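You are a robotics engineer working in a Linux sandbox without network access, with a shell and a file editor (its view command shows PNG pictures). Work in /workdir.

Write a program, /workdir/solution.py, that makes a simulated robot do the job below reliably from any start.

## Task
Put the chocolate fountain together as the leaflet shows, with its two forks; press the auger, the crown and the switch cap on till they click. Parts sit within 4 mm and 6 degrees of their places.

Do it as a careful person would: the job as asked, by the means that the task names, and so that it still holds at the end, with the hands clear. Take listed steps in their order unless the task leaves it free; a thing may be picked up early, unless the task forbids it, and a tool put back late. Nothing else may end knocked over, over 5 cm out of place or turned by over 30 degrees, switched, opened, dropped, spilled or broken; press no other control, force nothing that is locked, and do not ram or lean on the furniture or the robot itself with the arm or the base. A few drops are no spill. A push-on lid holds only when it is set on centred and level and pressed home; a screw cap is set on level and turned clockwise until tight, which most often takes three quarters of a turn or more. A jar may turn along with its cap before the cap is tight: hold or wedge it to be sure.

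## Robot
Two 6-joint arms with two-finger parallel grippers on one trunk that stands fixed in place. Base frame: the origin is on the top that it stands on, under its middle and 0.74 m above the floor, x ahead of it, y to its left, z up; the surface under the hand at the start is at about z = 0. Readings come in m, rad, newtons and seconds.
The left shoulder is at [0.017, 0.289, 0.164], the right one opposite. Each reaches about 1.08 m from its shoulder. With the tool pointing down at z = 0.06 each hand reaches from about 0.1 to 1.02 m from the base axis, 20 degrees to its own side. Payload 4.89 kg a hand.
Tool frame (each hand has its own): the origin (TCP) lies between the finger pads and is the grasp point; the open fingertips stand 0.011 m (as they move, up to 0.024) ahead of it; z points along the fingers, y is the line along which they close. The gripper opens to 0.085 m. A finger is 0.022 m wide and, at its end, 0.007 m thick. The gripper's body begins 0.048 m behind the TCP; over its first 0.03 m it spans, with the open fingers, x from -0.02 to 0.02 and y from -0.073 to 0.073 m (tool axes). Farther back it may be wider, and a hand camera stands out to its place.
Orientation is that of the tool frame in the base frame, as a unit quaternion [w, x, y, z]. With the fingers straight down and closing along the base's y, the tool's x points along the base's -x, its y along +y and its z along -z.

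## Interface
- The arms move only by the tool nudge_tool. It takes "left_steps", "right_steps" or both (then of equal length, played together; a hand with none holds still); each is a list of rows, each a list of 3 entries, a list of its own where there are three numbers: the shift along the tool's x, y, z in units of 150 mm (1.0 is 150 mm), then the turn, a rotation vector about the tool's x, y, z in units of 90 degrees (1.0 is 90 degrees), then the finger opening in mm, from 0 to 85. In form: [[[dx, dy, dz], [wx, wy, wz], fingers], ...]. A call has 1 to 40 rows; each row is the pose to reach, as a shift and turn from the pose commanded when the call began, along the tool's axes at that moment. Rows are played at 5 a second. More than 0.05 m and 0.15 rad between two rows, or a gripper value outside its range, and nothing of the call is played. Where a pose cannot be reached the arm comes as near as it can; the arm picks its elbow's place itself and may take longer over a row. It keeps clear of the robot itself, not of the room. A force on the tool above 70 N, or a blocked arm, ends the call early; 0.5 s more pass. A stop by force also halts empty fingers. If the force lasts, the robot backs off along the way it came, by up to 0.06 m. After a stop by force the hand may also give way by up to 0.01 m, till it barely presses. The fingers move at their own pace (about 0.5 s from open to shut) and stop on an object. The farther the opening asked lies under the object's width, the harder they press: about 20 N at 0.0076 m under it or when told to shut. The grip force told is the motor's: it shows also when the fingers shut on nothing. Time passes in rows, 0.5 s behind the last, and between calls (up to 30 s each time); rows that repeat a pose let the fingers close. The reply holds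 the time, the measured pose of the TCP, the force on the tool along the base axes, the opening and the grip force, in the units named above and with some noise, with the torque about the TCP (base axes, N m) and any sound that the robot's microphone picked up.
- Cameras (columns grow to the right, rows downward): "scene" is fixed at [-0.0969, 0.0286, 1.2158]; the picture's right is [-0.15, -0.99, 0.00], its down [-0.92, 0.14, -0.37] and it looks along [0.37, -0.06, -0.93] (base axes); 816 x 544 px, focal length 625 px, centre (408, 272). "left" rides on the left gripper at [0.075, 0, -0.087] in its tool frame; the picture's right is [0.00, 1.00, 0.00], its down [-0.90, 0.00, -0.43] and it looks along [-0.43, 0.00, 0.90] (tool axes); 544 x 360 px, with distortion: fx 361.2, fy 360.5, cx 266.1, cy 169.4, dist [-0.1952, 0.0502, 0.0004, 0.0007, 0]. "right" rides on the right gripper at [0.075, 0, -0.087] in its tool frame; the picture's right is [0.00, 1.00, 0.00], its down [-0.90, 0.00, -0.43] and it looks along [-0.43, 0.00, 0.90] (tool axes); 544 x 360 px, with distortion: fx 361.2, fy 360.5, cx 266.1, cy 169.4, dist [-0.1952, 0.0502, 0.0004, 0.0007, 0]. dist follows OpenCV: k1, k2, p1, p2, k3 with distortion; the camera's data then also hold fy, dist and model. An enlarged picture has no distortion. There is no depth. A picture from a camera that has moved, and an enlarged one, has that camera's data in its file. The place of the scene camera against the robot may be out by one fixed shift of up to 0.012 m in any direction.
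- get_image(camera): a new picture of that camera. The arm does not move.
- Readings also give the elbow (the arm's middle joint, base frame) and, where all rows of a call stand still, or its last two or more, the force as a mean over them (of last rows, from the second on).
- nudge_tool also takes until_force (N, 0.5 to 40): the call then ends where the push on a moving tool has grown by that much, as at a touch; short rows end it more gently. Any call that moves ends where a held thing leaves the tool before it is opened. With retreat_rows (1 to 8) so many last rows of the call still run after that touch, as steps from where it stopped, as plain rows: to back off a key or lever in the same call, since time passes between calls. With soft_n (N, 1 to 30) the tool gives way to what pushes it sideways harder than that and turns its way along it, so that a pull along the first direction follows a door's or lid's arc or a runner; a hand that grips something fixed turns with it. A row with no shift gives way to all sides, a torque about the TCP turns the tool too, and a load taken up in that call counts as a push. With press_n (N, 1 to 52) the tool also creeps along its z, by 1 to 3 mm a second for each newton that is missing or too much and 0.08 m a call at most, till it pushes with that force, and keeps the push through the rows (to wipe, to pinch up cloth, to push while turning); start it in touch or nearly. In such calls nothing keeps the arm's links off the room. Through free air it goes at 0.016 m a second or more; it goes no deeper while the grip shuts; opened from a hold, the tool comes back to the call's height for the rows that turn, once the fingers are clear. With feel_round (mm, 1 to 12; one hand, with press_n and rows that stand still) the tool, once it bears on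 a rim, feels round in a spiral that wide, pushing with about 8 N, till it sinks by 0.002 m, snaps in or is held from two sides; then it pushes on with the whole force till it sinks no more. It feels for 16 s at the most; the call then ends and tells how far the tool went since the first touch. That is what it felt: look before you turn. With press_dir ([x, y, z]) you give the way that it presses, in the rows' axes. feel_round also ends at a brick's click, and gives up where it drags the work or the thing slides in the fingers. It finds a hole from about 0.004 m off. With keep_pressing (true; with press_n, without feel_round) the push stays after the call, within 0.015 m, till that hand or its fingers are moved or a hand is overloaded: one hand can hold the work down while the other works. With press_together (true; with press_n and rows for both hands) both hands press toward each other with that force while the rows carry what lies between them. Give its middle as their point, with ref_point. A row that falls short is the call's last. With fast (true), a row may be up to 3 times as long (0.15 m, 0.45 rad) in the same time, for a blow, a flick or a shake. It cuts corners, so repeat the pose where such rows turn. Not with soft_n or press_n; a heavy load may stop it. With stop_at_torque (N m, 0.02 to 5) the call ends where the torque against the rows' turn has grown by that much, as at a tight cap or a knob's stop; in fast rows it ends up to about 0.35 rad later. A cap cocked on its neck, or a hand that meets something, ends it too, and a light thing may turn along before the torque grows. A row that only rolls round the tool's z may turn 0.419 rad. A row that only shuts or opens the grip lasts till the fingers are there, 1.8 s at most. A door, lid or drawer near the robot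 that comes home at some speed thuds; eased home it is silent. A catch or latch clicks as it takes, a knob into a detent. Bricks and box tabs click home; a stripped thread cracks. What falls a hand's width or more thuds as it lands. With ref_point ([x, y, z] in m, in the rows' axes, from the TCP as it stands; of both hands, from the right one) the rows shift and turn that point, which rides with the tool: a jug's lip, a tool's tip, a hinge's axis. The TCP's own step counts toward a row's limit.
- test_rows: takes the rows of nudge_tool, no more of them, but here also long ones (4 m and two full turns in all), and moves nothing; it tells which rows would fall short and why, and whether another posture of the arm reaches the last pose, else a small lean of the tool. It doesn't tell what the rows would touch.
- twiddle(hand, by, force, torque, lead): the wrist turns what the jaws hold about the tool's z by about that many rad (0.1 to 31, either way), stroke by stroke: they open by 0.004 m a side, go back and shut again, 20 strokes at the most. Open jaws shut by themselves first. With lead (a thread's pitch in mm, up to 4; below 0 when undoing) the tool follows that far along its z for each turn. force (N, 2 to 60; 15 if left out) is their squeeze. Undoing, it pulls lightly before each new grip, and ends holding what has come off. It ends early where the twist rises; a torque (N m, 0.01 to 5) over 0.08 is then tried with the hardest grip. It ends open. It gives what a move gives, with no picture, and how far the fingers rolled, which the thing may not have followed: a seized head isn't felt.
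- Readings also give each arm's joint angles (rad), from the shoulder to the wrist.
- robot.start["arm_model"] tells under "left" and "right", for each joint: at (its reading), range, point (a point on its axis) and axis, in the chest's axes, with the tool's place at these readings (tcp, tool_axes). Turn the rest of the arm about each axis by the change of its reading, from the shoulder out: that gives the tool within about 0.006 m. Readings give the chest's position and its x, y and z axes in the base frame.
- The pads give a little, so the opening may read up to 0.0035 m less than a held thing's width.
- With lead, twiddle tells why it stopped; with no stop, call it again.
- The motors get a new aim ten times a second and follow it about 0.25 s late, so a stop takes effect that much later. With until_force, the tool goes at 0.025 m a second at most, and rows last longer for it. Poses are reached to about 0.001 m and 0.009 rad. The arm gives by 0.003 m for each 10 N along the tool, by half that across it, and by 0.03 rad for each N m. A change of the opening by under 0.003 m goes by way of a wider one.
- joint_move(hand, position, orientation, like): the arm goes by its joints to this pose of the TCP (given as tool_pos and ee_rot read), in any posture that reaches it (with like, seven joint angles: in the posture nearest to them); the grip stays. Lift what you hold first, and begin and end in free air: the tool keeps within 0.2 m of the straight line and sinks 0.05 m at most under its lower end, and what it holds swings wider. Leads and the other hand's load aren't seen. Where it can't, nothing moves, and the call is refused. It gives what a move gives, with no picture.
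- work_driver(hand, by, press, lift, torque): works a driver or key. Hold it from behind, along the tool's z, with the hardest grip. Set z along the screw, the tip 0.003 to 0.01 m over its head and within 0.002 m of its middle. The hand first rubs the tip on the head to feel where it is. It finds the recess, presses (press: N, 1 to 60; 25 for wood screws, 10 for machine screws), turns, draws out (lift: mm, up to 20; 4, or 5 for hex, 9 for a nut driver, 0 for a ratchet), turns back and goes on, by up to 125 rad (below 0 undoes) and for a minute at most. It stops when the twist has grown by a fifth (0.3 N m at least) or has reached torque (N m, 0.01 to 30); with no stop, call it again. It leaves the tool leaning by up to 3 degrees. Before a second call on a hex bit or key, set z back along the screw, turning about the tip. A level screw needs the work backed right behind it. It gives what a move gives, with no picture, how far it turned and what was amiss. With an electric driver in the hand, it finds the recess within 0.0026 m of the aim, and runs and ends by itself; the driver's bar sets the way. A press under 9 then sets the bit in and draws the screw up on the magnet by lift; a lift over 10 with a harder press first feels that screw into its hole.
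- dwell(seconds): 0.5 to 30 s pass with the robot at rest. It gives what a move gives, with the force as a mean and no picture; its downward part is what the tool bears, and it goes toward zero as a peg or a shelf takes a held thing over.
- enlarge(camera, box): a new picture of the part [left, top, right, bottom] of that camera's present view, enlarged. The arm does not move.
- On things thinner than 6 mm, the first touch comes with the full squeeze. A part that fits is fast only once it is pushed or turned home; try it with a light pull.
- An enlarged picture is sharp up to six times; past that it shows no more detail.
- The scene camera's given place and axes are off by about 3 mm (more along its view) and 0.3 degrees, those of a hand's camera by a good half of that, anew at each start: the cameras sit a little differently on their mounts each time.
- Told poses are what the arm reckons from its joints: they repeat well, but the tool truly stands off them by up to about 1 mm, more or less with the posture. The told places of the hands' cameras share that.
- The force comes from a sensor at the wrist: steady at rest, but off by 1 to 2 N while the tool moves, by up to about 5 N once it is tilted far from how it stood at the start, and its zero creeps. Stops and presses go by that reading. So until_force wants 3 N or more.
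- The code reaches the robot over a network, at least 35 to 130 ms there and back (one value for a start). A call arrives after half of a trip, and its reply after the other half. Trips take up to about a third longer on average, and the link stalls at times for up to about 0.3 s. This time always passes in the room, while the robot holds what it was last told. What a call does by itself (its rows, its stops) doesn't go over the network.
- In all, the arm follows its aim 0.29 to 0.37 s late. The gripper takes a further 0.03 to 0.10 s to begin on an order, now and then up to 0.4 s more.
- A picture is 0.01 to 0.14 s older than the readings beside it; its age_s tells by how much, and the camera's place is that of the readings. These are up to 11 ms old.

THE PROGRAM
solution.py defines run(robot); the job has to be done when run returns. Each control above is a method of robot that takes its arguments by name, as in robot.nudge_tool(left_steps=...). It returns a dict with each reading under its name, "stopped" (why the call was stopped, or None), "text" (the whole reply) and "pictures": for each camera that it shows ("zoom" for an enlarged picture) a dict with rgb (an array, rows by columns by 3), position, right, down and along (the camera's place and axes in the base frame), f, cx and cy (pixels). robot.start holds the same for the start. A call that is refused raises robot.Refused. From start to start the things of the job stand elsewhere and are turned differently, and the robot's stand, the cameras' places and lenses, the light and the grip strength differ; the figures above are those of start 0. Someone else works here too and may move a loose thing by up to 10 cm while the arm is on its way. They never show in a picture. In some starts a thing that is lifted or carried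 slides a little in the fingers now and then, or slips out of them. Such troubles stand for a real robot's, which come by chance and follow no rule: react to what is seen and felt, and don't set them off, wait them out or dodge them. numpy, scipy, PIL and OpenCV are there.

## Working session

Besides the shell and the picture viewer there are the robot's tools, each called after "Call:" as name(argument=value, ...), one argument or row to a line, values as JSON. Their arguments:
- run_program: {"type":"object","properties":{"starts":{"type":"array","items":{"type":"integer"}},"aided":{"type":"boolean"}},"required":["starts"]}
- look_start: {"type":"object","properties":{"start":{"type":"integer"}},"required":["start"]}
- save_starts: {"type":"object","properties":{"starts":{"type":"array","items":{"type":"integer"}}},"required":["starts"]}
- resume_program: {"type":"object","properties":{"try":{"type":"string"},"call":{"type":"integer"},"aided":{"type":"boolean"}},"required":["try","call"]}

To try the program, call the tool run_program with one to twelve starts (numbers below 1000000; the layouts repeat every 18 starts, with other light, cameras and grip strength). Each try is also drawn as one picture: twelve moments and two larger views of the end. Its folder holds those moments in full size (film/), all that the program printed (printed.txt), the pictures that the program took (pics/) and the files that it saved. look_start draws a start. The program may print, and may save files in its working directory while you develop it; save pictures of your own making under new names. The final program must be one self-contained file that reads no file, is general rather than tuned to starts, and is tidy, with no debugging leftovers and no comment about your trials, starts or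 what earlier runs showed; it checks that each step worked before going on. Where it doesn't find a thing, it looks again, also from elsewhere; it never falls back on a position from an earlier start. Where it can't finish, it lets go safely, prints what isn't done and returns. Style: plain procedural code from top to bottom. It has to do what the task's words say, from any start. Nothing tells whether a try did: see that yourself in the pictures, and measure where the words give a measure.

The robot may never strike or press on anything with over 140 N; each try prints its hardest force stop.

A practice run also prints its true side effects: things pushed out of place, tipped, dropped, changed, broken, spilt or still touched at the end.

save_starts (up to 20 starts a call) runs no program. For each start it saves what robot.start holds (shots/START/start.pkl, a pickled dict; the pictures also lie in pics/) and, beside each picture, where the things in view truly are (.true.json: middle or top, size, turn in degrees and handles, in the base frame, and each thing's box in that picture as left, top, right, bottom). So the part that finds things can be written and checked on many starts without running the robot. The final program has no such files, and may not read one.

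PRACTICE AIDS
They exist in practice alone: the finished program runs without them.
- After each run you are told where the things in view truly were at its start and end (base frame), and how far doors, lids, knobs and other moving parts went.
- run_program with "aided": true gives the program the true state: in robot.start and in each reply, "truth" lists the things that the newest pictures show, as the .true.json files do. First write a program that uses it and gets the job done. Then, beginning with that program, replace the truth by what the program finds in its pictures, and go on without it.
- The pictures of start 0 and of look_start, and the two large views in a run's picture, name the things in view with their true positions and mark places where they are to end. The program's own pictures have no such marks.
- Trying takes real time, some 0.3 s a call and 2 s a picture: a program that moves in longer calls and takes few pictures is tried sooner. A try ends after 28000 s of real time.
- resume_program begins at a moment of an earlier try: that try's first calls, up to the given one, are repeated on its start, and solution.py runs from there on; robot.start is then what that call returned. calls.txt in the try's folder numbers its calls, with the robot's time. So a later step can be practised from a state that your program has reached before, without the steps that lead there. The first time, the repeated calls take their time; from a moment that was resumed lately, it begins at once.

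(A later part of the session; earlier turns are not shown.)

Call:
run_program(
  starts=[186,187,188,189,190,191,192,193,194,195,196,215],
)

```text
start 186: the program ran to its end; ended at 751 s after 407 calls; force stops 0; side effects: none; picture: runs/034_start186/film.png
truly, at the start (base frame, m): fountain basin middle [0.213, 0.242, 0.032], turned -43.0 degrees; fountain tower middle [0.641, 0.209, 0.02], turned 82.0 degrees; large tier middle [0.22, -0.349, 0.031], turned -29.0 degrees; middle tier middle [0.162, -0.027, 0.025], turned 25.0 degrees; small tier middle [0.488, -0.115, 0.031], turned 178.0 degrees; dipping fork middle [0.379, -0.33, 0.075], turned -90.0 degrees; dipping fork middle [0.429, -0.39, 0.075], turned -90.0 degrees; auger middle [0.468, -0.305, 0.078], turned -90.0 degrees; fountain crown middle [0.55, -0.331, 0.012], turned 100.0 degrees; switch cap middle [0.221, -0.168, 0.024], turned 23.0 degrees; fountain leaflet middle [0.645, -0.07, 0.133], turned -90.0 degrees; fountain base middle [0.333, -0.06, 0.056], turned -90.0 degrees; walnut board middle [0.353, -0.06, 0.033], turned -90.0 degrees
truly, at the end (base frame, m): fountain basin middle [0.333, -0.06, 0.09], turned -43.0 degrees; fountain tower middle [0.334, -0.06, 0.142], turned 104.0 degrees; large tier middle [0.334, -0.06, 0.123], turned -79.0 degrees; middle tier middle [0.334, -0.06, 0.153], turned 18.0 degrees; small tier middle [0.334, -0.06, 0.181], turned 178.0 degrees; dipping fork middle [0.31, -0.168, 0.089], turned -90.0 degrees; dipping fork middle [0.356, -0.168, 0.089], turned -90.0 degrees; auger middle [0.333, -0.06, 0.148], turned -50.0 degrees; fountain crown middle [0.334, -0.06, 0.211], turned 101.0 degrees; switch cap middle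 [0.333, 0.046, 0.04], turned 23.0 degrees
The middle tier is not where it was expected; looking for it.
The fountain is put together.

start 187: the program ran to its end; ended at 623 s after 347 calls; force stops 0; side effects: none; picture: runs/034_start187/film.png
truly, at the start (base frame, m): fountain basin middle [0.232, 0.316, 0.032], turned 10.0 degrees; fountain tower middle [0.423, 0.34, 0.08], turned -109.0 degrees; middle tier middle [0.451, 0.21, 0.031], turned -90.0 degrees; small tier middle [0.477, -0.044, 0.031], turned -149.0 degrees; dipping fork middle [0.379, -0.23, 0.075], turned -90.0 degrees; dipping fork middle [0.429, -0.29, 0.075], turned -90.0 degrees; auger middle [0.468, -0.205, 0.078], turned -90.0 degrees; fountain crown middle [0.21, 0.044, 0.027], turned -94.0 degrees; switch cap middle [0.212, -0.019, 0.024], turned -159.0 degrees; fountain leaflet middle [0.64, 0.04, 0.133], turned -90.0 degrees
truly, at the end (base frame, m): fountain basin middle [0.333, 0.04, 0.09], turned 10.0 degrees; fountain tower middle [0.333, 0.039, 0.142], turned -109.0 degrees; large tier middle [0.333, 0.04, 0.123], turned -115.0 degrees; middle tier middle [0.333, 0.039, 0.153], turned -90.0 degrees; small tier middle [0.333, 0.04, 0.181], turned -149.0 degrees; dipping fork middle [0.31, -0.069, 0.089], turned -91.0 degrees; dipping fork middle [0.357, -0.069, 0.089], turned -90.0 degrees; auger middle [0.333, 0.04, 0.148], turned -90.0 degrees; fountain crown middle [0.333, 0.039, 0.211], turned -93.0 degrees; switch cap middle [0.333, 0.146, 0.04], turned -152.0 degrees
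The fountain is put together.

start 188: the program ran to its end; ended at 859 s after 473 calls; force stops 0; side effects: none; picture: runs/034_start188/film.png
truly, at the start (base frame, m): fountain basin middle [0.263, 0.299, 0.032], turned 160.0 degrees; fountain tower middle [0.418, 0.262, 0.08], turned 144.0 degrees; large tier middle [0.197, -0.281, 0.031], turned -20.0 degrees; middle tier middle [0.544, 0.294, 0.025], turned -130.0 degrees; small tier middle [0.443, -0.17, 0.031], turned -90.0 degrees; dipping fork middle [0.379, -0.28, 0.075], turned -90.0 degrees; dipping fork middle [0.429, -0.34, 0.075], turned -90.0 degrees; auger middle [0.468, -0.255, 0.078], turned -90.0 degrees; fountain crown middle [0.465, 0.016, 0.027], turned -105.0 degrees; switch cap middle [0.173, -0.066, 0.009], turned -137.0 degrees; fountain leaflet middle [0.641, -0.082, 0.133], turned -89.0 degrees; fountain base middle [0.333, -0.01, 0.056], turned -90.0 degrees; walnut board middle [0.353, -0.01, 0.033], turned -90.0 degrees
truly, at the end (base frame, m): fountain basin middle [0.332, -0.009, 0.09], turned 163.0 degrees; fountain tower middle [0.333, -0.009, 0.142], turned 161.0 degrees; large tier middle [0.333, -0.01, 0.123], turned -20.0 degrees; middle tier middle [0.333, -0.01, 0.153], turned -171.0 degrees; small tier middle [0.333, -0.01, 0.181], turned -90.0 degrees; dipping fork middle [0.31, -0.118, 0.089], turned -90.0 degrees; dipping fork middle [0.356, -0.118, 0.089], turned -93.0 degrees; auger middle [0.333, -0.01, 0.148], turned -90.0 degrees; fountain crown middle [0.333, -0.009, 0.211], turned -101.0 degrees; switch cap middle [0.333, 0.096, 0.04], turned 13.0 degrees
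The basin has slipped out of the right hand.
The basin is not where it was expected; looking for it.
An arm did not get to its goal: stopped in row 12 (right hand): the held thing left the tool; the commanded pose is now the measured one
The tower has slipped out of the right hand.
The tower is not where it was expected; looking for it.
The fountain is put together.

start 189: the program ran to its end; ended at 663 s after 355 calls; force stops 0; side effects: none; picture: runs/034_start189/film.png
truly, at the start (base frame, m): fountain basin middle [0.212, 0.272, 0.032], turned 179.0 degrees; fountain tower middle [0.419, 0.366, 0.08], turned -18.0 degrees; large tier middle [0.331, -0.35, 0.027], turned 81.0 degrees; middle tier middle [0.482, 0.237, 0.031], turned -91.0 degrees; small tier middle [0.471, -0.056, 0.031], turned -30.0 degrees; dipping fork middle [0.379, -0.23, 0.075], turned -90.0 degrees; dipping fork middle [0.429, -0.29, 0.075], turned -90.0 degrees; auger middle [0.468, -0.205, 0.078], turned -90.0 degrees; fountain crown middle [0.168, -0.015, 0.021], turned 84.0 degrees; switch cap middle [0.354, -0.133, 0.024], turned 97.0 degrees; fountain leaflet middle [0.649, 0.059, 0.133], turned -90.0 degrees; fountain base middle [0.333, 0.04, 0.056], turned -90.0 degrees; walnut board middle [0.353, 0.04, 0.033], turned -90.0 degrees
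truly, at the end (base frame, m): fountain basin middle [0.333, 0.04, 0.09], turned 179.0 degrees; fountain tower middle [0.333, 0.04, 0.142], turned -18.0 degrees; large tier middle [0.333, 0.039, 0.123], turned 82.0 degrees; middle tier middle [0.333, 0.039, 0.153], turned -90.0 degrees; small tier middle [0.333, 0.039, 0.181], turned -30.0 degrees; dipping fork middle [0.309, -0.069, 0.089], turned -90.0 degrees; dipping fork middle [0.356, -0.068, 0.089], turned -90.0 degrees; fountain crown middle [0.333, 0.04, 0.211], turned -125.0 degrees; switch cap middle [0.333, 0.146, 0.04], turned 96.0 degrees
The fountain is put together.

start 190: the program ran to its end; ended at 740 s after 402 calls; force stops 0; side effects: none; picture: runs/034_start190/film.png
truly, at the start (base frame, m): fountain basin middle [0.331, 0.386, 0.032], turned -126.0 degrees; fountain tower middle [0.648, 0.316, 0.02], turned 92.0 degrees; large tier middle [0.236, -0.203, 0.031], turned -34.0 degrees; middle tier middle [0.451, 0.21, 0.031], turned -90.0 degrees; small tier middle [0.503, -0.292, 0.031], turned 106.0 degrees; dipping fork middle [0.379, -0.23, 0.075], turned -90.0 degrees; dipping fork middle [0.429, -0.29, 0.075], turned -90.0 degrees; auger middle [0.468, -0.205, 0.078], turned -90.0 degrees; fountain crown middle [0.468, -0.02, 0.027], turned -90.0 degrees; switch cap middle [0.233, 0.055, 0.024], turned -62.0 degrees; fountain leaflet middle [0.64, 0.024, 0.133], turned -88.0 degrees; fountain base middle [0.333, 0.04, 0.056], turned -90.0 degrees; walnut board middle [0.353, 0.04, 0.033], turned -90.0 degrees
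truly, at the end (base frame, m): fountain basin middle [0.333, 0.04, 0.09], turned -123.0 degrees; fountain tower middle [0.333, 0.041, 0.142], turned 79.0 degrees; large tier middle [0.333, 0.041, 0.123], turned -114.0 degrees; middle tier middle [0.333, 0.041, 0.153], turned -90.0 degrees; small tier middle [0.332, 0.041, 0.181], turned 105.0 degrees; dipping fork middle [0.31, -0.068, 0.089], turned -91.0 degrees; dipping fork middle [0.356, -0.069, 0.089], turned -90.0 degrees; fountain crown middle [0.333, 0.041, 0.211], turned -89.0 degrees; switch cap middle [0.333, 0.146, 0.04], turned -62.0 degrees
The basin is not where it was expected; looking for it.
The fountain is put together.

start 191: the program ran to its end; ended at 1142 s after 698 calls; force stops 0; side effects: none; picture: runs/034_start191/film.png
truly, at the start (base frame, m): fountain basin middle [0.226, 0.265, 0.032], turned -64.0 degrees; fountain tower middle [0.451, 0.286, 0.08], turned 28.0 degrees; large tier middle [0.168, -0.107, 0.027], turned -93.0 degrees; middle tier middle [0.446, 0.177, 0.031], turned 10.0 degrees; small tier middle [0.522, -0.427, 0.025], turned 121.0 degrees; dipping fork middle [0.379, -0.33, 0.075], turned -90.0 degrees; dipping fork middle [0.429, -0.39, 0.075], turned -90.0 degrees; auger middle [0.468, -0.305, 0.078], turned -90.0 degrees; fountain crown middle [0.482, -0.082, 0.027], turned -23.0 degrees; switch cap middle [0.507, 0.032, 0.024], turned -165.0 degrees; fountain leaflet middle [0.636, -0.074, 0.133], turned -90.0 degrees; fountain base middle [0.333, -0.06, 0.056], turned -90.0 degrees; walnut board middle [0.353, -0.06, 0.033], turned -90.0 degrees
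truly, at the end (base frame, m): fountain basin middle [0.336, -0.055, 0.09], turned -63.0 degrees; fountain tower middle [0.337, -0.055, 0.142], turned -107.0 degrees; large tier middle [0.336, -0.054, 0.123], turned -93.0 degrees; middle tier middle [0.336, -0.055, 0.153], turned 10.0 degrees; small tier middle [0.336, -0.054, 0.181], turned 171.0 degrees; dipping fork middle [0.314, -0.163, 0.089], turned -90.0 degrees; dipping fork middle [0.362, -0.163, 0.089], turned -91.0 degrees; auger middle [0.337, -0.055, 0.148], turned -61.0 degrees; fountain crown middle [0.337, -0.055, 0.211], turned -17.0 degrees; switch cap middle [0.337, 0.051, 0.04], turned -164.0 degrees
An arm did not get to its goal: stopped in row 8 (right hand): the held thing left the tool; the commanded pose is now the measured one
The tower has slipped out of the right hand.
The tower is not where it was expected; looking for it.
The tower is not where it was expected; looking for it.
An arm did not get to its goal: stopped in row 8 (left hand): the held thing left the tool; the commanded pose is now the measured one
The crown has slipped out of the left hand.
The crown is not where it was expected; looking for it.
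The fountain is put together.

start 192: the program ran to its end; ended at 813 s after 421 calls; force stops 0; side effects: none; picture: runs/034_start192/film.png
truly, at the start (base frame, m): fountain basin middle [0.205, 0.225, 0.032], turned 95.0 degrees; fountain tower middle [0.374, 0.27, 0.08], turned -68.0 degrees; large tier middle [0.217, -0.311, 0.031], turned 150.0 degrees; middle tier middle [0.474, 0.081, 0.031], turned 10.0 degrees; small tier middle [0.514, -0.431, 0.025], turned -131.0 degrees; dipping fork middle [0.379, -0.33, 0.075], turned -90.0 degrees; dipping fork middle [0.429, -0.39, 0.075], turned -90.0 degrees; auger middle [0.468, -0.305, 0.078], turned -90.0 degrees; fountain crown middle [0.485, -0.085, 0.027], turned 5.0 degrees; switch cap middle [0.533, 0.194, 0.013], turned 90.0 degrees; fountain leaflet middle [0.64, -0.06, 0.133], turned -90.0 degrees; fountain base middle [0.333, -0.06, 0.056], turned -90.0 degrees; walnut board middle [0.353, -0.06, 0.033], turned -90.0 degrees
truly, at the end (base frame, m): fountain basin middle [0.333, -0.061, 0.09], turned 95.0 degrees; fountain tower middle [0.332, -0.061, 0.142], turned -64.0 degrees; large tier middle [0.332, -0.06, 0.123], turned 152.0 degrees; middle tier middle [0.332, -0.06, 0.153], turned 10.0 degrees; small tier middle [0.332, -0.061, 0.181], turned -67.0 degrees; dipping fork middle [0.31, -0.168, 0.089], turned -90.0 degrees; dipping fork middle [0.358, -0.168, 0.089], turned -89.0 degrees; auger middle [0.333, -0.06, 0.148], turned -90.0 degrees; fountain crown middle [0.332, -0.061, 0.211], turned 5.0 degrees
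The large tier has slipped out of the left hand.
The large tier is not where it was expected; looking for it.
The fountain is put together.

start 193: the program ran to its end; ended at 675 s after 360 calls; force stops 0; side effects: none; picture: runs/034_start193/film.png
truly, at the start (base frame, m): fountain basin middle [0.222, 0.206, 0.032], turned -130.0 degrees; fountain tower middle [0.501, 0.224, 0.08], turned -113.0 degrees; large tier middle [0.267, -0.356, 0.031], turned -42.0 degrees; middle tier middle [0.476, 0.036, 0.031], turned -100.0 degrees; small tier middle [0.443, -0.22, 0.031], turned -90.0 degrees; dipping fork middle [0.379, -0.33, 0.075], turned -90.0 degrees; dipping fork middle [0.43, -0.39, 0.075], turned -90.0 degrees; auger middle [0.468, -0.305, 0.078], turned -90.0 degrees; fountain crown middle [0.465, -0.098, 0.027], turned 12.0 degrees; switch cap middle [0.42, -0.339, 0.024], turned 75.0 degrees; fountain leaflet middle [0.642, -0.044, 0.133], turned -89.0 degrees; fountain base middle [0.333, -0.06, 0.056], turned -90.0 degrees; walnut board middle [0.353, -0.06, 0.033], turned -90.0 degrees
truly, at the end (base frame, m): fountain basin middle [0.333, -0.06, 0.09], turned -131.0 degrees; fountain tower middle [0.333, -0.06, 0.142], turned -113.0 degrees; large tier middle [0.333, -0.06, 0.123], turned -132.0 degrees; middle tier middle [0.333, -0.06, 0.153], turned -100.0 degrees; small tier middle [0.333, -0.06, 0.181], turned -90.0 degrees; dipping fork middle [0.31, -0.168, 0.089], turned -90.0 degrees; dipping fork middle [0.356, -0.167, 0.089], turned -91.0 degrees; auger middle [0.333, -0.06, 0.148], turned -40.0 degrees; fountain crown middle [0.333, -0.06, 0.211], turned 12.0 degrees; switch cap middle [0.333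, 0.046, 0.04], turned 75.0 degrees
The fountain is put together.

start 194: the program ran to its end; ended at 642 s after 342 calls; force stops 0; side effects: none; picture: runs/034_start194/film.png
truly, at the start (base frame, m): fountain basin middle [0.181, 0.243, 0.032], turned -69.0 degrees; fountain tower middle [0.395, 0.33, 0.08], turned -103.0 degrees; large tier middle [0.125, -0.188, 0.028], turned -4.0 degrees; middle tier middle [0.401, 0.16, 0.031], turned -90.0 degrees; small tier middle [0.393, -0.17, 0.031], turned -90.0 degrees; dipping fork middle [0.329, -0.28, 0.075], turned -90.0 degrees; dipping fork middle [0.379, -0.34, 0.075], turned -90.0 degrees; auger middle [0.418, -0.255, 0.078], turned -90.0 degrees; fountain crown middle [0.13, -0.054, 0.02], turned -118.0 degrees; switch cap middle [0.442, 0.255, 0.024], turned 84.0 degrees; fountain leaflet middle [0.589, -0.032, 0.133], turned -94.0 degrees; fountain base middle [0.283, -0.01, 0.056], turned -90.0 degrees; walnut board middle [0.303, -0.01, 0.033], turned -90.0 degrees
truly, at the end (base frame, m): fountain basin middle [0.283, -0.01, 0.09], turned -69.0 degrees; fountain tower middle [0.283, -0.009, 0.142], turned -103.0 degrees; large tier middle [0.284, -0.009, 0.123], turned -4.0 degrees; middle tier middle [0.284, -0.009, 0.153], turned -90.0 degrees; small tier middle [0.284, -0.009, 0.181], turned -90.0 degrees; dipping fork middle [0.258, -0.118, 0.089], turned -90.0 degrees; dipping fork middle [0.306, -0.117, 0.089], turned -91.0 degrees; auger middle [0.283, -0.01, 0.148], turned -90.0 degrees; fountain crown middle [0.283, -0.009, 0.211], turned -124.0 degrees; switch cap middle [0.283, 0.096, 0.04], turned 85.0 degrees
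The fountain is put together.

start 195: the program ran to its end; ended at 713 s after 377 calls; force stops 0; side effects: none; picture: runs/034_start195/film.png
truly, at the start (base frame, m): fountain basin middle [0.243, 0.323, 0.032], turned -157.0 degrees; fountain tower middle [0.494, 0.336, 0.08], turned -52.0 degrees; large tier middle [0.271, -0.251, 0.031], turned 26.0 degrees; middle tier middle [0.451, 0.21, 0.031], turned -90.0 degrees; small tier middle [0.483, -0.125, 0.031], turned 171.0 degrees; dipping fork middle [0.379, -0.23, 0.075], turned -90.0 degrees; dipping fork middle [0.429, -0.29, 0.075], turned -90.0 degrees; auger middle [0.468, -0.205, 0.078], turned -90.0 degrees; fountain crown middle [0.474, 0.103, 0.027], turned 96.0 degrees; switch cap middle [0.135, 0.053, 0.013], turned -134.0 degrees; fountain leaflet middle [0.645, 0.027, 0.133], turned -89.0 degrees; walnut board middle [0.353, 0.04, 0.033], turned -90.0 degrees
truly, at the end (base frame, m): fountain basin middle [0.333, 0.04, 0.09], turned -157.0 degrees; fountain tower middle [0.333, 0.04, 0.142], turned -102.0 degrees; large tier middle [0.334, 0.041, 0.123], turned -54.0 degrees; middle tier middle [0.334, 0.04, 0.153], turned -90.0 degrees; small tier middle [0.333, 0.041, 0.181], turned 172.0 degrees; dipping fork middle [0.309, -0.067, 0.089], turned -91.0 degrees; dipping fork middle [0.356, -0.068, 0.089], turned -91.0 degrees; auger middle [0.333, 0.04, 0.148], turned -90.0 degrees; fountain crown middle [0.333, 0.04, 0.211], turned 96.0 degrees; switch cap middle [0.333, 0.146, 0.04], turned -156.0 degrees
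The fountain is put together.

start 196: the program ran to its end; ended at 633 s after 340 calls; force stops 0; side effects: none; picture: runs/034_start196/film.png
truly, at the start (base frame, m): fountain tower middle [0.477, 0.408, 0.08], turned -115.0 degrees; large tier middle [0.167, -0.198, 0.026], turned 144.0 degrees; middle tier middle [0.451, 0.21, 0.031], turned -90.0 degrees; small tier middle [0.467, -0.369, 0.016], turned 108.0 degrees; dipping fork middle [0.379, -0.23, 0.075], turned -90.0 degrees; dipping fork middle [0.429, -0.29, 0.075], turned -90.0 degrees; auger middle [0.468, -0.205, 0.078], turned -90.0 degrees; fountain crown middle [0.491, -0.275, 0.027], turned 77.0 degrees; switch cap middle [0.354, -0.179, 0.024], turned 10.0 degrees; fountain leaflet middle [0.645, 0.057, 0.133], turned -90.0 degrees; fountain base middle [0.333, 0.04, 0.056], turned -90.0 degrees; walnut board middle [0.353, 0.04, 0.033], turned -90.0 degrees
truly, at the end (base frame, m): fountain basin middle [0.332, 0.04, 0.09], turned -98.0 degrees; fountain tower middle [0.333, 0.041, 0.142], turned -172.0 degrees; large tier middle [0.333, 0.041, 0.123], turned 145.0 degrees; middle tier middle [0.333, 0.041, 0.153], turned -88.0 degrees; small tier middle [0.333, 0.041, 0.181], turned 108.0 degrees; dipping fork middle [0.309, -0.069, 0.089], turned -90.0 degrees; dipping fork middle [0.355, -0.068, 0.089], turned -87.0 degrees; auger middle [0.333, 0.04, 0.148], turned -90.0 degrees; fountain crown middle [0.333, 0.041, 0.211], turned 76.0 degrees; switch cap middle [0.333, 0.146, 0.04], turned 9.0 degrees
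The fountain is put together.

start 215: the program ran to its end; ended at 689 s after 370 calls; force stops 0; side effects: none; picture: runs/034_start215/film.png
truly, at the start (base frame, m): fountain basin middle [0.243, 0.276, 0.032], turned 18.0 degrees; fountain tower middle [0.537, 0.264, 0.065], turned 75.0 degrees; large tier middle [0.162, -0.276, 0.026], turned -118.0 degrees; middle tier middle [0.451, 0.153, 0.031], turned 110.0 degrees; small tier middle [0.443, -0.22, 0.031], turned -90.0 degrees; dipping fork middle [0.379, -0.33, 0.075], turned -90.0 degrees; dipping fork middle [0.43, -0.39, 0.075], turned -90.0 degrees; auger middle [0.468, -0.305, 0.078], turned -90.0 degrees; fountain crown middle [0.369, -0.403, 0.027], turned -78.0 degrees; switch cap middle [0.176, -0.029, 0.009], turned 105.0 degrees; fountain base middle [0.333, -0.06, 0.056], turned -90.0 degrees; walnut board middle [0.353, -0.06, 0.033], turned -90.0 degrees; fountain leaflet middle [0.638, -0.135, 0.133], turned -93.0 degrees
truly, at the end (base frame, m): fountain basin middle [0.332, -0.06, 0.09], turned 18.0 degrees; fountain tower middle [0.332, -0.06, 0.142], turned 74.0 degrees; large tier middle [0.332, -0.06, 0.123], turned -118.0 degrees; middle tier middle [0.332, -0.059, 0.153], turned 110.0 degrees; small tier middle [0.333, -0.06, 0.181], turned -91.0 degrees; dipping fork middle [0.309, -0.168, 0.089], turned -90.0 degrees; dipping fork middle [0.357, -0.169, 0.089], turned -91.0 degrees; auger middle [0.333, -0.06, 0.148], turned -60.0 degrees; fountain crown middle [0.332, -0.06, 0.211], turned -78.0 degrees; switch cap middle [0.333, 0.046, 0.04], turned -115.0 degrees
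The small tier is not where it was expected; looking for it.
The fountain is put together.
```

```bash
cd /workdir; md5sum solution.py; wc solution.py; ls runs | tail -15; ls runs/034_start191
```

```text
05d2c56bfb65ac00a3f2dba2bf7bdeca  solution.py
  2156  13794 107357 solution.py
033_start183
033_start184
033_start203
034_start186
034_start187
034_start188
034_start189
034_start190
034_start191
034_start192
034_start193
034_start194
034_start195
034_start196
034_start215
calls.txt
film
film.png
pics
printed.txt
solution.py
```

View /workdir/runs/034_start191/film.png

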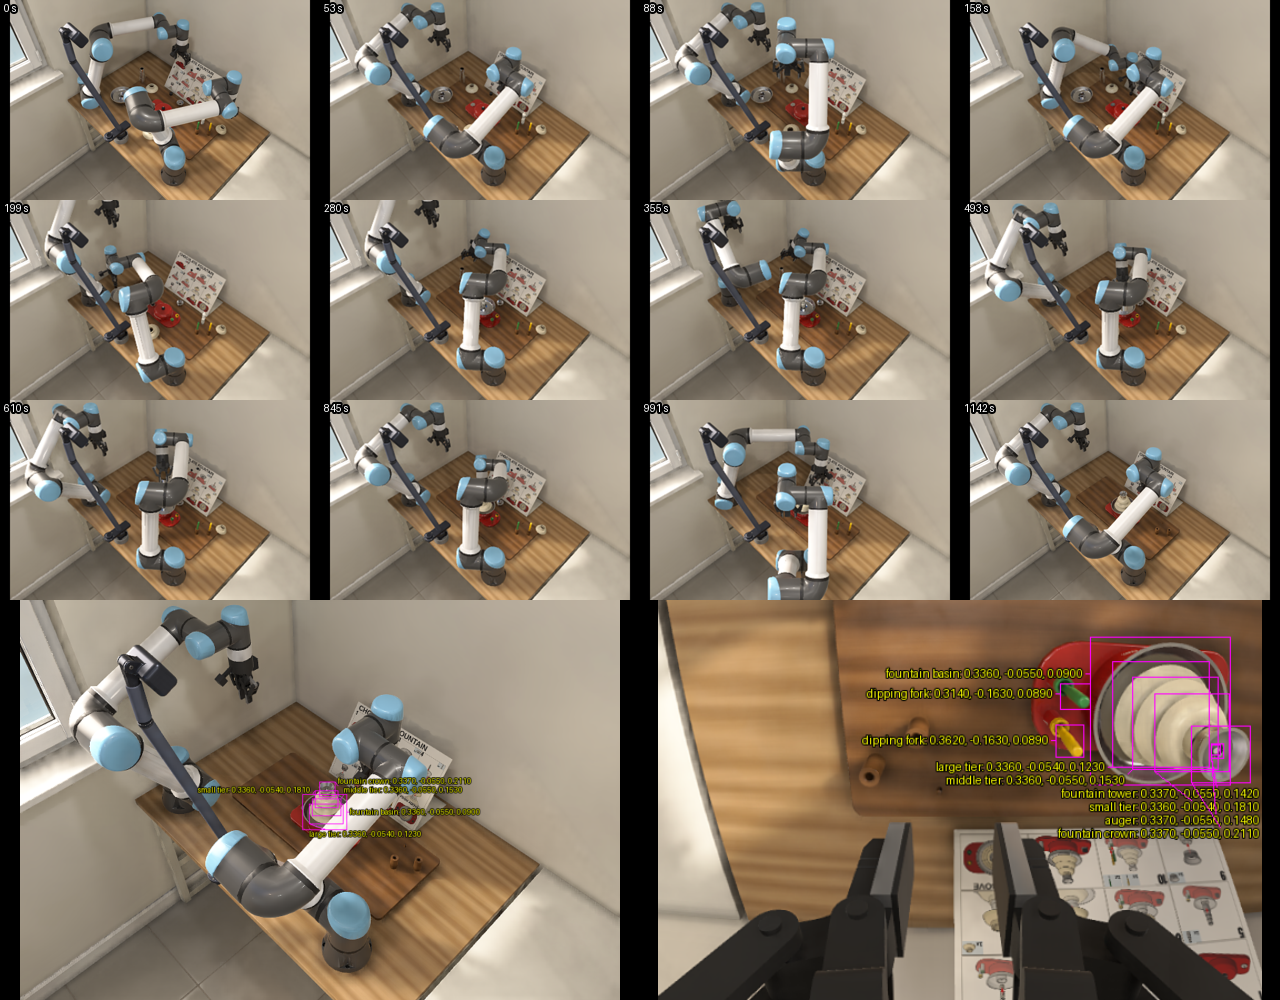

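```bash
cd /workdir; cat runs/034_start191/printed.txt; sed -n 1,5p runs/034_start191/calls.txt; ls runs/034_start191/pics | wc -l; ls runs/034_start191/pics | head -80 | tr '\n' ' '
```

```text
An arm did not get to its goal: stopped in row 8 (right hand): the held thing left the tool; the commanded pose is now the measured one
The tower has slipped out of the right hand.
The tower is not where it was expected; looking for it.
The tower is not where it was expected; looking for it.
An arm did not get to its goal: stopped in row 8 (left hand): the held thing left the tool; the commanded pose is now the measured one
The crown has slipped out of the left hand.
The crown is not where it was expected; looking for it.
The fountain is put together.
1 1.3 s nudge_tool
2 1.3 s test_rows
3 3.6 s nudge_tool
4 3.6 s get_image
5 3.7 s test_rows
254
000_left.json 000_left.png 000_right.json 000_right.png 000_scene.json 000_scene.png 004_left.json 004_left.png 008_left.json 008_left.png 011_left.json 011_left.png 014_left.json 014_left.png 022_right.json 022_right.png 025_right.json 025_right.png 029_right.json 029_right.png 032_right.json 032_right.png 039_zoom.json 039_zoom.png 043_zoom.json 043_zoom.png 049_zoom.json 049_zoom.png 052_zoom.json 052_zoom.png 056_zoom.json 056_zoom.png 062_zoom.json 062_zoom.png 066_zoom.json 066_zoom.png 070_zoom.json 070_zoom.png 073_zoom.json 073_zoom.png 078_zoom.json 078_zoom.png 085_zoom.json 085_zoom.png 088_zoom.json 088_zoom.png 092_zoom.json 092_zoom.png 096_zoom.json 096_zoom.png 101_zoom.json 101_zoom.png 111_zoom.json 111_zoom.png 119_zoom.json 119_zoom.png 125_zoom.json 125_zoom.png 128_zoom.json 128_zoom.png 133_zoom.json 133_zoom.png 137_zoom.json 137_zoom.png 146_zoom.json 146_zoom.png 150_zoom.json 150_zoom.png 153_zoom.json 153_zoom.png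 156_zoom.json 156_zoom.png 161_zoom.json 161_zoom.png 165_zoom.json 165_zoom.png 174_zoom.json 174_zoom.png 177_zoom.json 177_zoom.png 
```

```bash
cd /workdir; ls src; wc -l src/*; sed -n 1,330p solution.py
```

```text
10_shapes.py
20_robot.py
30_motion.py
40_vision.py
50_find.py
60_look.py
70_grasp.py
80_plan.py
90_work.py
   167 src/10_shapes.py
   222 src/20_robot.py
   223 src/30_motion.py
   413 src/40_vision.py
   249 src/50_find.py
   237 src/60_look.py
   148 src/70_grasp.py
    95 src/80_plan.py
   402 src/90_work.py
  2156 total
"""Puts the chocolate fountain together in the leaflet's order.

The hand cameras find every part by fitting its known outline to the edges in
the pictures.  A collision model of the arms and of what was found picks the
hand, the grasp and the way.  Each part is looked at again before it is taken,
while it is held and after it is let go.
"""
from functools import lru_cache
from itertools import islice, product

import cv2
import numpy as np
from scipy.spatial.transform import Rotation

MM = 0.001
UP = np.array([0.0, 0.0, 1.0])
EYE = np.eye(3)
RANDOM = np.random.default_rng(1)


# ---------------------------------------------------------------------------
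# Shapes
# ---------------------------------------------------------------------------

def profile(*corners):
    """Cross-section of a round thing: corners as (radius mm, height mm, how well that rim shows).

    The last is negative for a rounded rim, which shows only where it is the thing's contour."""
    return np.array(corners, float) * [MM, MM, 1.0]


def tier_profile(skirt, collar, bore):
    shoulder = collar + 0.6 * (skirt - collar)
    return profile((skirt - 3, 0, 0.3), (skirt, 0.3, 1), (skirt - 0.16 * (skirt - collar), 6.8, 0), (shoulder, 12.6, 0),
                   (collar + 0.3 * (skirt - collar), 16.3, 0), (collar, 18.3, 0.4), (collar, 32, 0.6),
                   (bore, 32, 1), (bore, 13, 1), (collar + 2, 13, 0), (shoulder - 1, 10, 0))


def box(low, high):
    """A convex body is a list of planes (normal, offset)."""
    return np.c_[np.r_[EYE, -EYE], np.r_[high, -np.array(low)]]


def slab(circles, top):
    """A flat body round some circles (x, y, radius) in mm, and round their mirror images."""
    x, y, r = np.array(circles).T * MM
    return np.array([(np.cos(a), np.sin(a), 0, (abs(np.cos(a)) * x + np.sin(a) * y + r).max())
                     for a in np.arange(16) * np.pi / 8] + [(0, 0, 1, top), (0, 0, -1, 0.01)])


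PROFILES = {
    "cap": profile((0, 10, 0), (3.4, 10, 0), (3.4, 0, 0.6), (13, 0, 1), (13, 14.7, -1), (12.3, 16, -1),
                   (11, 16.6, -1), (0, 17, 0)),
    "basin": profile((12.35, 0, 0.5), (62, 0, 0), (71, 7, 0.3), (80.6, 34, 1), (76.3, 34, 0.7), (68, 7, 0), (62, 4, 0),
                     (26.2, 4, 0), (26.2, 27.8, 0.7), (22.8, 27.5, 0.5), (22.8, 4, 0), (12.35, 4, 1)),
    "auger": profile((0, 11, 0), (4.4, 11, 0), (4.4, 0, 0.3), (11.2, 0, -1), (11.4, 101, 0), (4, 102, 0),
                     (4, 122.6, -1), (2.9, 124.6, 2), (0, 124.6, 0)),
    "tower": profile((12.3, 0, 0.5), (22.25, 0, 0.5), (22.25, 42, 1), (19.75, 42, 0), (19.75, 72, 1), (17.25, 72, 0),
                     (17.25, 100, 1), (14.75, 100, 0), (14.75, 129, 0), (14, 130, 1.5), (12.3, 130, 2)),
    "large tier": tier_profile(57.5, 24.1, 20.1),
    "middle tier": tier_profile(47.5, 21.7, 17.6),
    "small tier": tier_profile(37.5, 19.2, 15.1),
    "crown": profile((15.1, 0, 0.5), (18.7, 0, 0.4), (18.7, 11, 0.4), (25, 23, 1), (21.9, 23, 0.5), (15.9, 11, 0.5),
                     (6, 11, 1.5), (6, 8, 0.3), (15.1, 8, 0)),
    "fork": profile((0, 0, 0), (1.5, 22, 0), (1.5, 39, 0), (3.1, 39.5, -4), (4.05, 46, -4), (4.4, 60, 0),
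                    (5.95, 80, -0.3), (5.95, 116, -5), (5.5, 118, -5), (4.3, 119.2, -5), (0, 119.4, 0)),
    "holder": profile((0, 0, 0), (12.7, 0, 1), (12.7, 50, 1), (7, 50, 1), (5.5, 48, 0), (5.5, 1, 0), (0, 1, 0)),
    "motor": profile((0, 13, 0), (62, 13, 0.01), (63.3, 45, 0.15), (52, 58, 0.15), (11.8, 57.8, 2), (11.8, 67.6, 2),
                     (10.3, 69.5, 0), (4, 69.5, 1), (4, 79.4, 2), (3, 81, 0), (0, 81, 0)),
    "switch": profile((0, 13, 0), (16.1, 13, 0.3), (16.1, 15.8, 2), (3, 15.8, 0), (3, 24.8, 1), (2, 25.8, 0),
                      (0, 25.8, 0)),
    "sleeve": profile((5.5, 13, 0), (9.5, 13, 0.01), (9.5, 53, 0), (10.5, 53, 1), (10.5, 63.3, 1.5), (7.6, 63.4, 1),
                      (5.5, 60, 1)),
    "mast": profile((0, 0, 0), (52, 0, 0), (52, 95, 0), (0, 95, 0)),
}
SWITCH_AT = np.array([0.0, 0.1057, 0.0])
SLEEVE_AT = {"green fork": np.array([-0.024, -0.1077, 0.0]), "yellow fork": np.array([0.024, -0.1077, 0.0])}
NOWHERE = np.zeros(3)

# The round pieces of each thing, with their offsets in its frame.
PIECES = {name: [(name, NOWHERE)] for name in PROFILES}
PIECES["base"] = [("motor", NOWHERE), ("switch", SWITCH_AT)] + [("sleeve", at) for at in SLEEVE_AT.values()]
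for colour in ("green", "yellow"):
    PIECES[colour + " fork"] = PIECES["fork"]
    PIECES[colour + " holder"] = PIECES["holder"]

BOARD_HALF = np.array([0.16, 0.37])
BOARD_TOP = 0.015
LEAFLET_HALF, LEAFLET_DEPTH, LEAFLET_HEIGHT = 0.21, 0.148, 0.263
BODIES = {
    "table": [np.array([[0, 0, 1, 0.0]])],
    "back wall": [np.array([[-1, 0, 0, 0.0]])],
    "side wall": [np.array([[0, -1, 0, 0.0]])],
    "board": [box([*-BOARD_HALF, -0.1], [*BOARD_HALF, BOARD_TOP])],
    "base": [slab([(12, -75, 58), (35, 98, 35)], 0.013)],
    "leaflet": [np.r_[box([0, -LEAFLET_HALF, -0.1], [0.2, LEAFLET_HALF, LEAFLET_HEIGHT + 0.003]),
                      [[-0.871, 0, 0.491, 0.003]]]],
    "mast": [box([-0.12, -0.032, 0.085], [0.072, 0.032, 0.12]),
             np.array([[0.974, 0, 0.226, 0.046], [-0.974, 0, -0.226, -0.004], [0, 1, 0, 0.021], [0, -1, 0, 0.021],
                       [0, 0, -1, -0.1]])],
}


def holder_of(name):
    return name.replace("fork", "holder")


def height(name):
    return PROFILES[PIECES[name][0][0]][:, 1].max()


def radius(name):
    return PROFILES[PIECES[name][0][0]][:, 0].max()


def half_size(name):
    return max(radius(name), height(name) / 2)


def unit(vectors):
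    return vectors / np.maximum(np.linalg.norm(vectors, axis=-1, keepdims=True), 1e-12)


def grid(xs, ys, z=0.0):
    return np.stack(np.broadcast_arrays(xs[:, None], ys, z), -1).reshape(-1, 3)


def near_spots(centre, reach, step):
    offsets = np.arange(-reach, reach + step / 2, step)
    return grid(offsets, offsets) + centre * [1, 1, 0]


def turn(vector):
    return Rotation.from_rotvec(vector).as_matrix()


def yawed(degrees):
    return turn(np.multiply.outer(np.radians(degrees), UP))


def frame_along(axis):
    """The least turn that brings the vertical onto an axis."""
    pivot = np.cross(UP, axis) + [1e-9, 0, 0]
    return turn(unit(pivot) * np.arccos(np.clip(axis[..., 2:], -1, 1)))


def degrees_between(one, other):
    return np.degrees(np.arccos(np.clip(np.sum(one * other, -1), -1, 1)))


def lean_of(pose):
    return degrees_between(pose[1][..., 2], UP)


def compose(outer, inner):
    """Poses are (place, rotation matrix); the outer one may be a batch."""
    return outer[0] + outer[1] @ inner[0], outer[1] @ inner[1]


def invert(pose):
    return -pose[1].T @ pose[0], pose[1].T


def middle(name, pose):
    return pose[0] + pose[1][..., 2] * height(name) / 2


# ---------------------------------------------------------------------------
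# The robot's body and its clearances
# ---------------------------------------------------------------------------

SIDE = {"left": -1.0, "right": 1.0}
OTHER = {"left": "right", "right": "left"}
UPPER_ARM, FOREARM, WRIST_OFFSET, WRIST_LENGTH, TOOL_LENGTH = 0.425, 0.392, 0.134, 0.1, 0.242
JOINT_LOW = np.array([-2.85, -1.55, 0.25, -1.05, 0.35, -2.95])
JOINT_HIGH = np.array([1.5, 1.85, 2.78, 4.65, 2.8, 2.95])     # the first keeps the arm in front of the mast
TOOL_DOWN = np.diag([-1.0, 1.0, -1.0])
CAMERA_AT = np.array([0.075, 0.0, -0.087])
CAMERA_AXES = np.array([[0, 1, 0], [-0.9024, 0, -0.4308], [-0.4308, 0, 0.9024]])
WIDE_OPEN = 0.085

ARM_FOOT = {}   # hand: where its first two joint axes meet
NOW = {}        # the latest readings
WORLD = {}      # name: pose of everything that stands somewhere
MOUNTED = []    # the parts that are on the fountain
HELD = {}       # hand: (name, pose in the tool's frame)
ASKED = {}      # hand: the finger opening last asked for
BIAS = {hand: np.zeros(3) for hand in SIDE}     # what each arm's told places are off by, near the fountain


def arm_frames(hand, joints):
    """The arm's plane, its joints' places and the tool's pose, for rows of joint angles."""
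    joints = np.atleast_2d(joints)
    yaw = SIDE[hand] * joints[:, 0]
    ahead = np.stack([np.cos(yaw), np.sin(yaw), 0 * yaw], -1)
    across = np.cross(UP, ahead)
    angles = np.cumsum(np.c_[joints[:, 1:3], np.pi / 2 - joints[:, 3]], axis=1).T[..., None]
    upper, fore, link = np.sin(angles) * ahead + np.cos(angles) * UP
    inward = SIDE[hand] * across
    elbow = ARM_FOOT[hand] + UPPER_ARM * upper
    wrist = elbow + FOREARM * fore
    z = np.cos(joints[:, 4:5]) * inward + np.sin(joints[:, 4:5]) * np.cross(across, link)
    x = -link * np.cos(joints[:, 5:6]) - SIDE[hand] * np.cross(z, link) * np.sin(joints[:, 5:6])
    place = wrist + WRIST_OFFSET * inward + WRIST_LENGTH * link + TOOL_LENGTH * z
    return inward, elbow, wrist, link, (place, np.stack([x, np.cross(z, x), z], -1))


def tool_poses(hand, joints):
    return arm_frames(hand, joints)[-1]


def solve_joints(hand, poses):
    """Joint angles with the elbow up; NaN where a pose is out of reach."""
    side, axes = SIDE[hand], np.reshape(poses[1], (-1, 3, 3))
    x, z = axes[..., 0], axes[..., 2]
    wrist = np.atleast_2d(poses[0]) - TOOL_LENGTH * z - ARM_FOOT[hand]
    with np.errstate(invalid="ignore"):
        yaw = np.arctan2(wrist[:, 1], wrist[:, 0]) - np.arcsin(side * WRIST_OFFSET / np.hypot(*wrist[:, :2].T))
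        ahead = np.stack([np.cos(yaw), np.sin(yaw), 0 * yaw], -1)
        across = np.cross(UP, ahead)
        link = unit(np.cross(z, across))
        wrist = wrist - WRIST_LENGTH * link
        out, up = np.sum(wrist * ahead, -1), wrist[:, 2]
        elbow = np.arccos((out ** 2 + up ** 2 - UPPER_ARM ** 2 - FOREARM ** 2) / (2 * UPPER_ARM * FOREARM))
        shoulder = np.arctan2(out, up) - np.arctan2(FOREARM * np.sin(elbow), UPPER_ARM + FOREARM * np.cos(elbow))
        pitch = shoulder + elbow - np.arctan2(-link[:, 2], np.sum(link * ahead, -1))
        swing = np.arccos(side * np.sum(z * across, -1))
        roll = np.arctan2(-side * np.sum(x * np.cross(z, link), -1), -np.sum(x * link, -1))
        joints = np.stack([side * yaw, shoulder, elbow, pitch, swing, roll], -1)
        joints[~np.all((joints > JOINT_LOW) & (joints < JOINT_HIGH), axis=1)] = np.nan
    return joints


def joints_now(hand):
    return np.delete(NOW[hand + "_joint angles"], 2)


def tool_now(hand):
    return NOW[hand + "_tool_pos"] + BIAS[hand], Rotation.from_quat(np.roll(NOW[hand + "_ee_rot"], -1)).as_matrix()


def tip_reach(opening):
    """How far the fingertips stand ahead of the TCP."""
    return np.sqrt(0.0575 ** 2 - (opening / 2 - 0.0057) ** 2) - 0.0331


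def finger_balls(opening):
    """The finger on the tool's +y side, as balls (x, y, z, radius) in mm."""
    face, tip = opening / 2 / MM, tip_reach(opening) / MM
    joint, pivot = np.array([face + 7.5, tip - 44.5]), np.array([13.2, -77.5])
    swing = 0.57 - np.arcsin((joint[0] - pivot[0]) / 57.5)
    crank = np.array([30.6, -83.5]) + 30 * np.array([np.cos(swing), np.sin(swing)])
    balls = [(x, face + 3.75, tip - 3.75 - 6 * k, 3.75) for x in (-7.3, 0, 7.3) for k in range(6)]
    balls += [(x, face + y, tip, 0) for x in (-11, -5.5, 0, 5.5, 11) for y in (0, 7.5)]
    balls += [(x, face, tip - z, 0) for x in (-11, 11) for z in (6, 12, 18)]
    balls += [(x, face + 9.5, tip - 10 - 8 * k, 4.7) for x in (-6, 6) for k in range(4)]
    balls += [(x, *at, 6) for x in (-13.5, -4.5, 4.5, 13.5) for at in np.linspace(joint, pivot, 7)]
    balls += [(x, *at, 8.5) for x in (-10, 0, 10) for at in np.linspace(joint + [15, -5], crank, 5)]
    return np.array(balls) * MM


@lru_cache(None)
def hand_balls(opening):
    balls = [(x, y, z, r) for x in (-7, 7) for y, z, r in ((-14, -59, 12), (0, -58, 12), (14, -59, 12),
                                                         (-26, -75, 14), (26, -75, 14))]
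    balls += [(27 * np.cos(a), 27 * np.sin(a), -102, 11) for a in np.arange(8) * np.pi / 4]
    balls += [(0, 0, -128, 39), (0, 0, -160, 41), (0, 0, -195, 41), (-40, 0, -88, 20), (-40, 0, -104, 20),
              (77, 0, -92, 21), (52, 0, -105, 12)]
    finger = finger_balls(opening)
    return np.r_[finger, finger * [1, -1, 1, 1], np.array(balls) * MM]


@lru_cache(None)
def part_balls(name):
    """Points on the outside of a part, in its own frame."""
    corners = PROFILES[PIECES[name][0][0]][:, :2]
    points = []
    for start, end in zip(corners, np.roll(corners, -1, 0)):
        for r, z in np.linspace(start, end, 1 + int(np.linalg.norm(end - start) / 0.02), endpoint=False):
            if r >= 0.6 * corners[:, 0].max() or z in (0, corners[:, 1].max()):
                angles = np.linspace(0, 2 * np.pi, 6 + int(r / 0.003), endpoint=False)
                points += [(r * np.cos(a), r * np.sin(a), z, 0) for a in angles]
    return np.array(points)


def placed(balls, poses):
    """Balls carried to each of a batch of poses."""
    centres = np.reshape(poses[0], (-1, 1, 3)) + balls[:, :3] @ np.reshape(poses[1], (-1, 3, 3)).transpose(0, 2, 1)
    return np.concatenate([centres, np.broadcast_to(balls[:, 3:], (*centres.shape[:2], 1))], -1)


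def arm_balls(hand, joints):
    """The links, from the foot (balls 0-2) by the shoulder (3-13) and the elbow (14-23) to the wrist."""
    inward, elbow, wrist, link, (_, axes) = arm_frames(hand, joints)
    foot = ARM_FOOT[hand] + 0 * elbow
    knuckle = wrist + WRIST_OFFSET * inward
    balls = [(foot - drop * UP, size) for drop, size in ((0.14, 0.077), (0.07, 0.064), (0, 0.064))]
    balls += [(foot + offset * inward, size) for offset, size in ((0.07, 0.062), (0.12, 0.064), (0.162, 0.07))]
    balls += [(foot + share * (elbow - foot) + 0.138 * inward, 0.052) for share in np.linspace(0.11, 0.89, 8)]
    balls += [(elbow + offset * inward, 0.062) for offset in (0.15, 0.08, 0.015)]
    balls += [(elbow + share * (wrist - elbow) + 0.007 * inward, 0.043) for share in np.linspace(0.15, 0.88, 7)]
    balls += [(wrist + offset * inward, 0.045) for offset in (-0.01, 0.06, WRIST_OFFSET)]
    balls += [(knuckle + offset * link, 0.045) for offset in (-0.025, 0.05, WRIST_LENGTH)]
    balls += [(knuckle + WRIST_LENGTH * link - 0.025 * axes[..., 2], 0.045)]
    return np.stack([np.c_[centre, np.full(len(centre), size)] for centre, size in balls], 1)


def hull_balls(hand, joints, load=None):
    """A few large balls round the hand and its load, for keeping off the robot itself."""
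    balls = np.array([(0, 0, -190, 42), (0, 0, -150, 42), (0, 0, -110, 52), (77, 0, -92, 23), (-40, 0, -95, 25),
                      (0, 50, -72, 28), (0, -50, -72, 28), (0, 50, -38, 26), (0, -50, -38, 26), (0, 0, -60, 30),
                      (0, 42, 0, 20), (0, -42, 0, 20), (0, 0, 5, 25)]) * MM
    if load:
        balls = np.r_[balls, placed(part_balls(load[0])[::3] + [0, 0, 0, 0.003], load[1])[0]]
    return placed(balls, tool_poses(hand, joints))


def ball_gap(one, other):
    squares = ((one[:, :, None, :3] ** 2).sum(-1) + (other[:, None, :, :3] ** 2).sum(-1)
               - 2 * one[..., :3] @ other[..., :3].transpose(0, 2, 1))
    return (np.sqrt(abs(squares)) - one[:, :, None, 3] - other[:, None, :, 3]).min((1, 2))


@lru_cache(None)
def distance_table(piece):
    """Signed distance to a profile, over radius and height, in cells of a quarter millimetre."""
    corners = PROFILES[piece][:, :2]
    cells = (np.r_[corners, corners[:1]] + [0, 0.02]) / 0.00025
    inside = np.zeros(tuple(int(size) + 80 for size in cells.max(0)[::-1]), np.uint8)
    cv2.fillPoly(inside, [np.round(cells).astype(np.int32)], 1)
```

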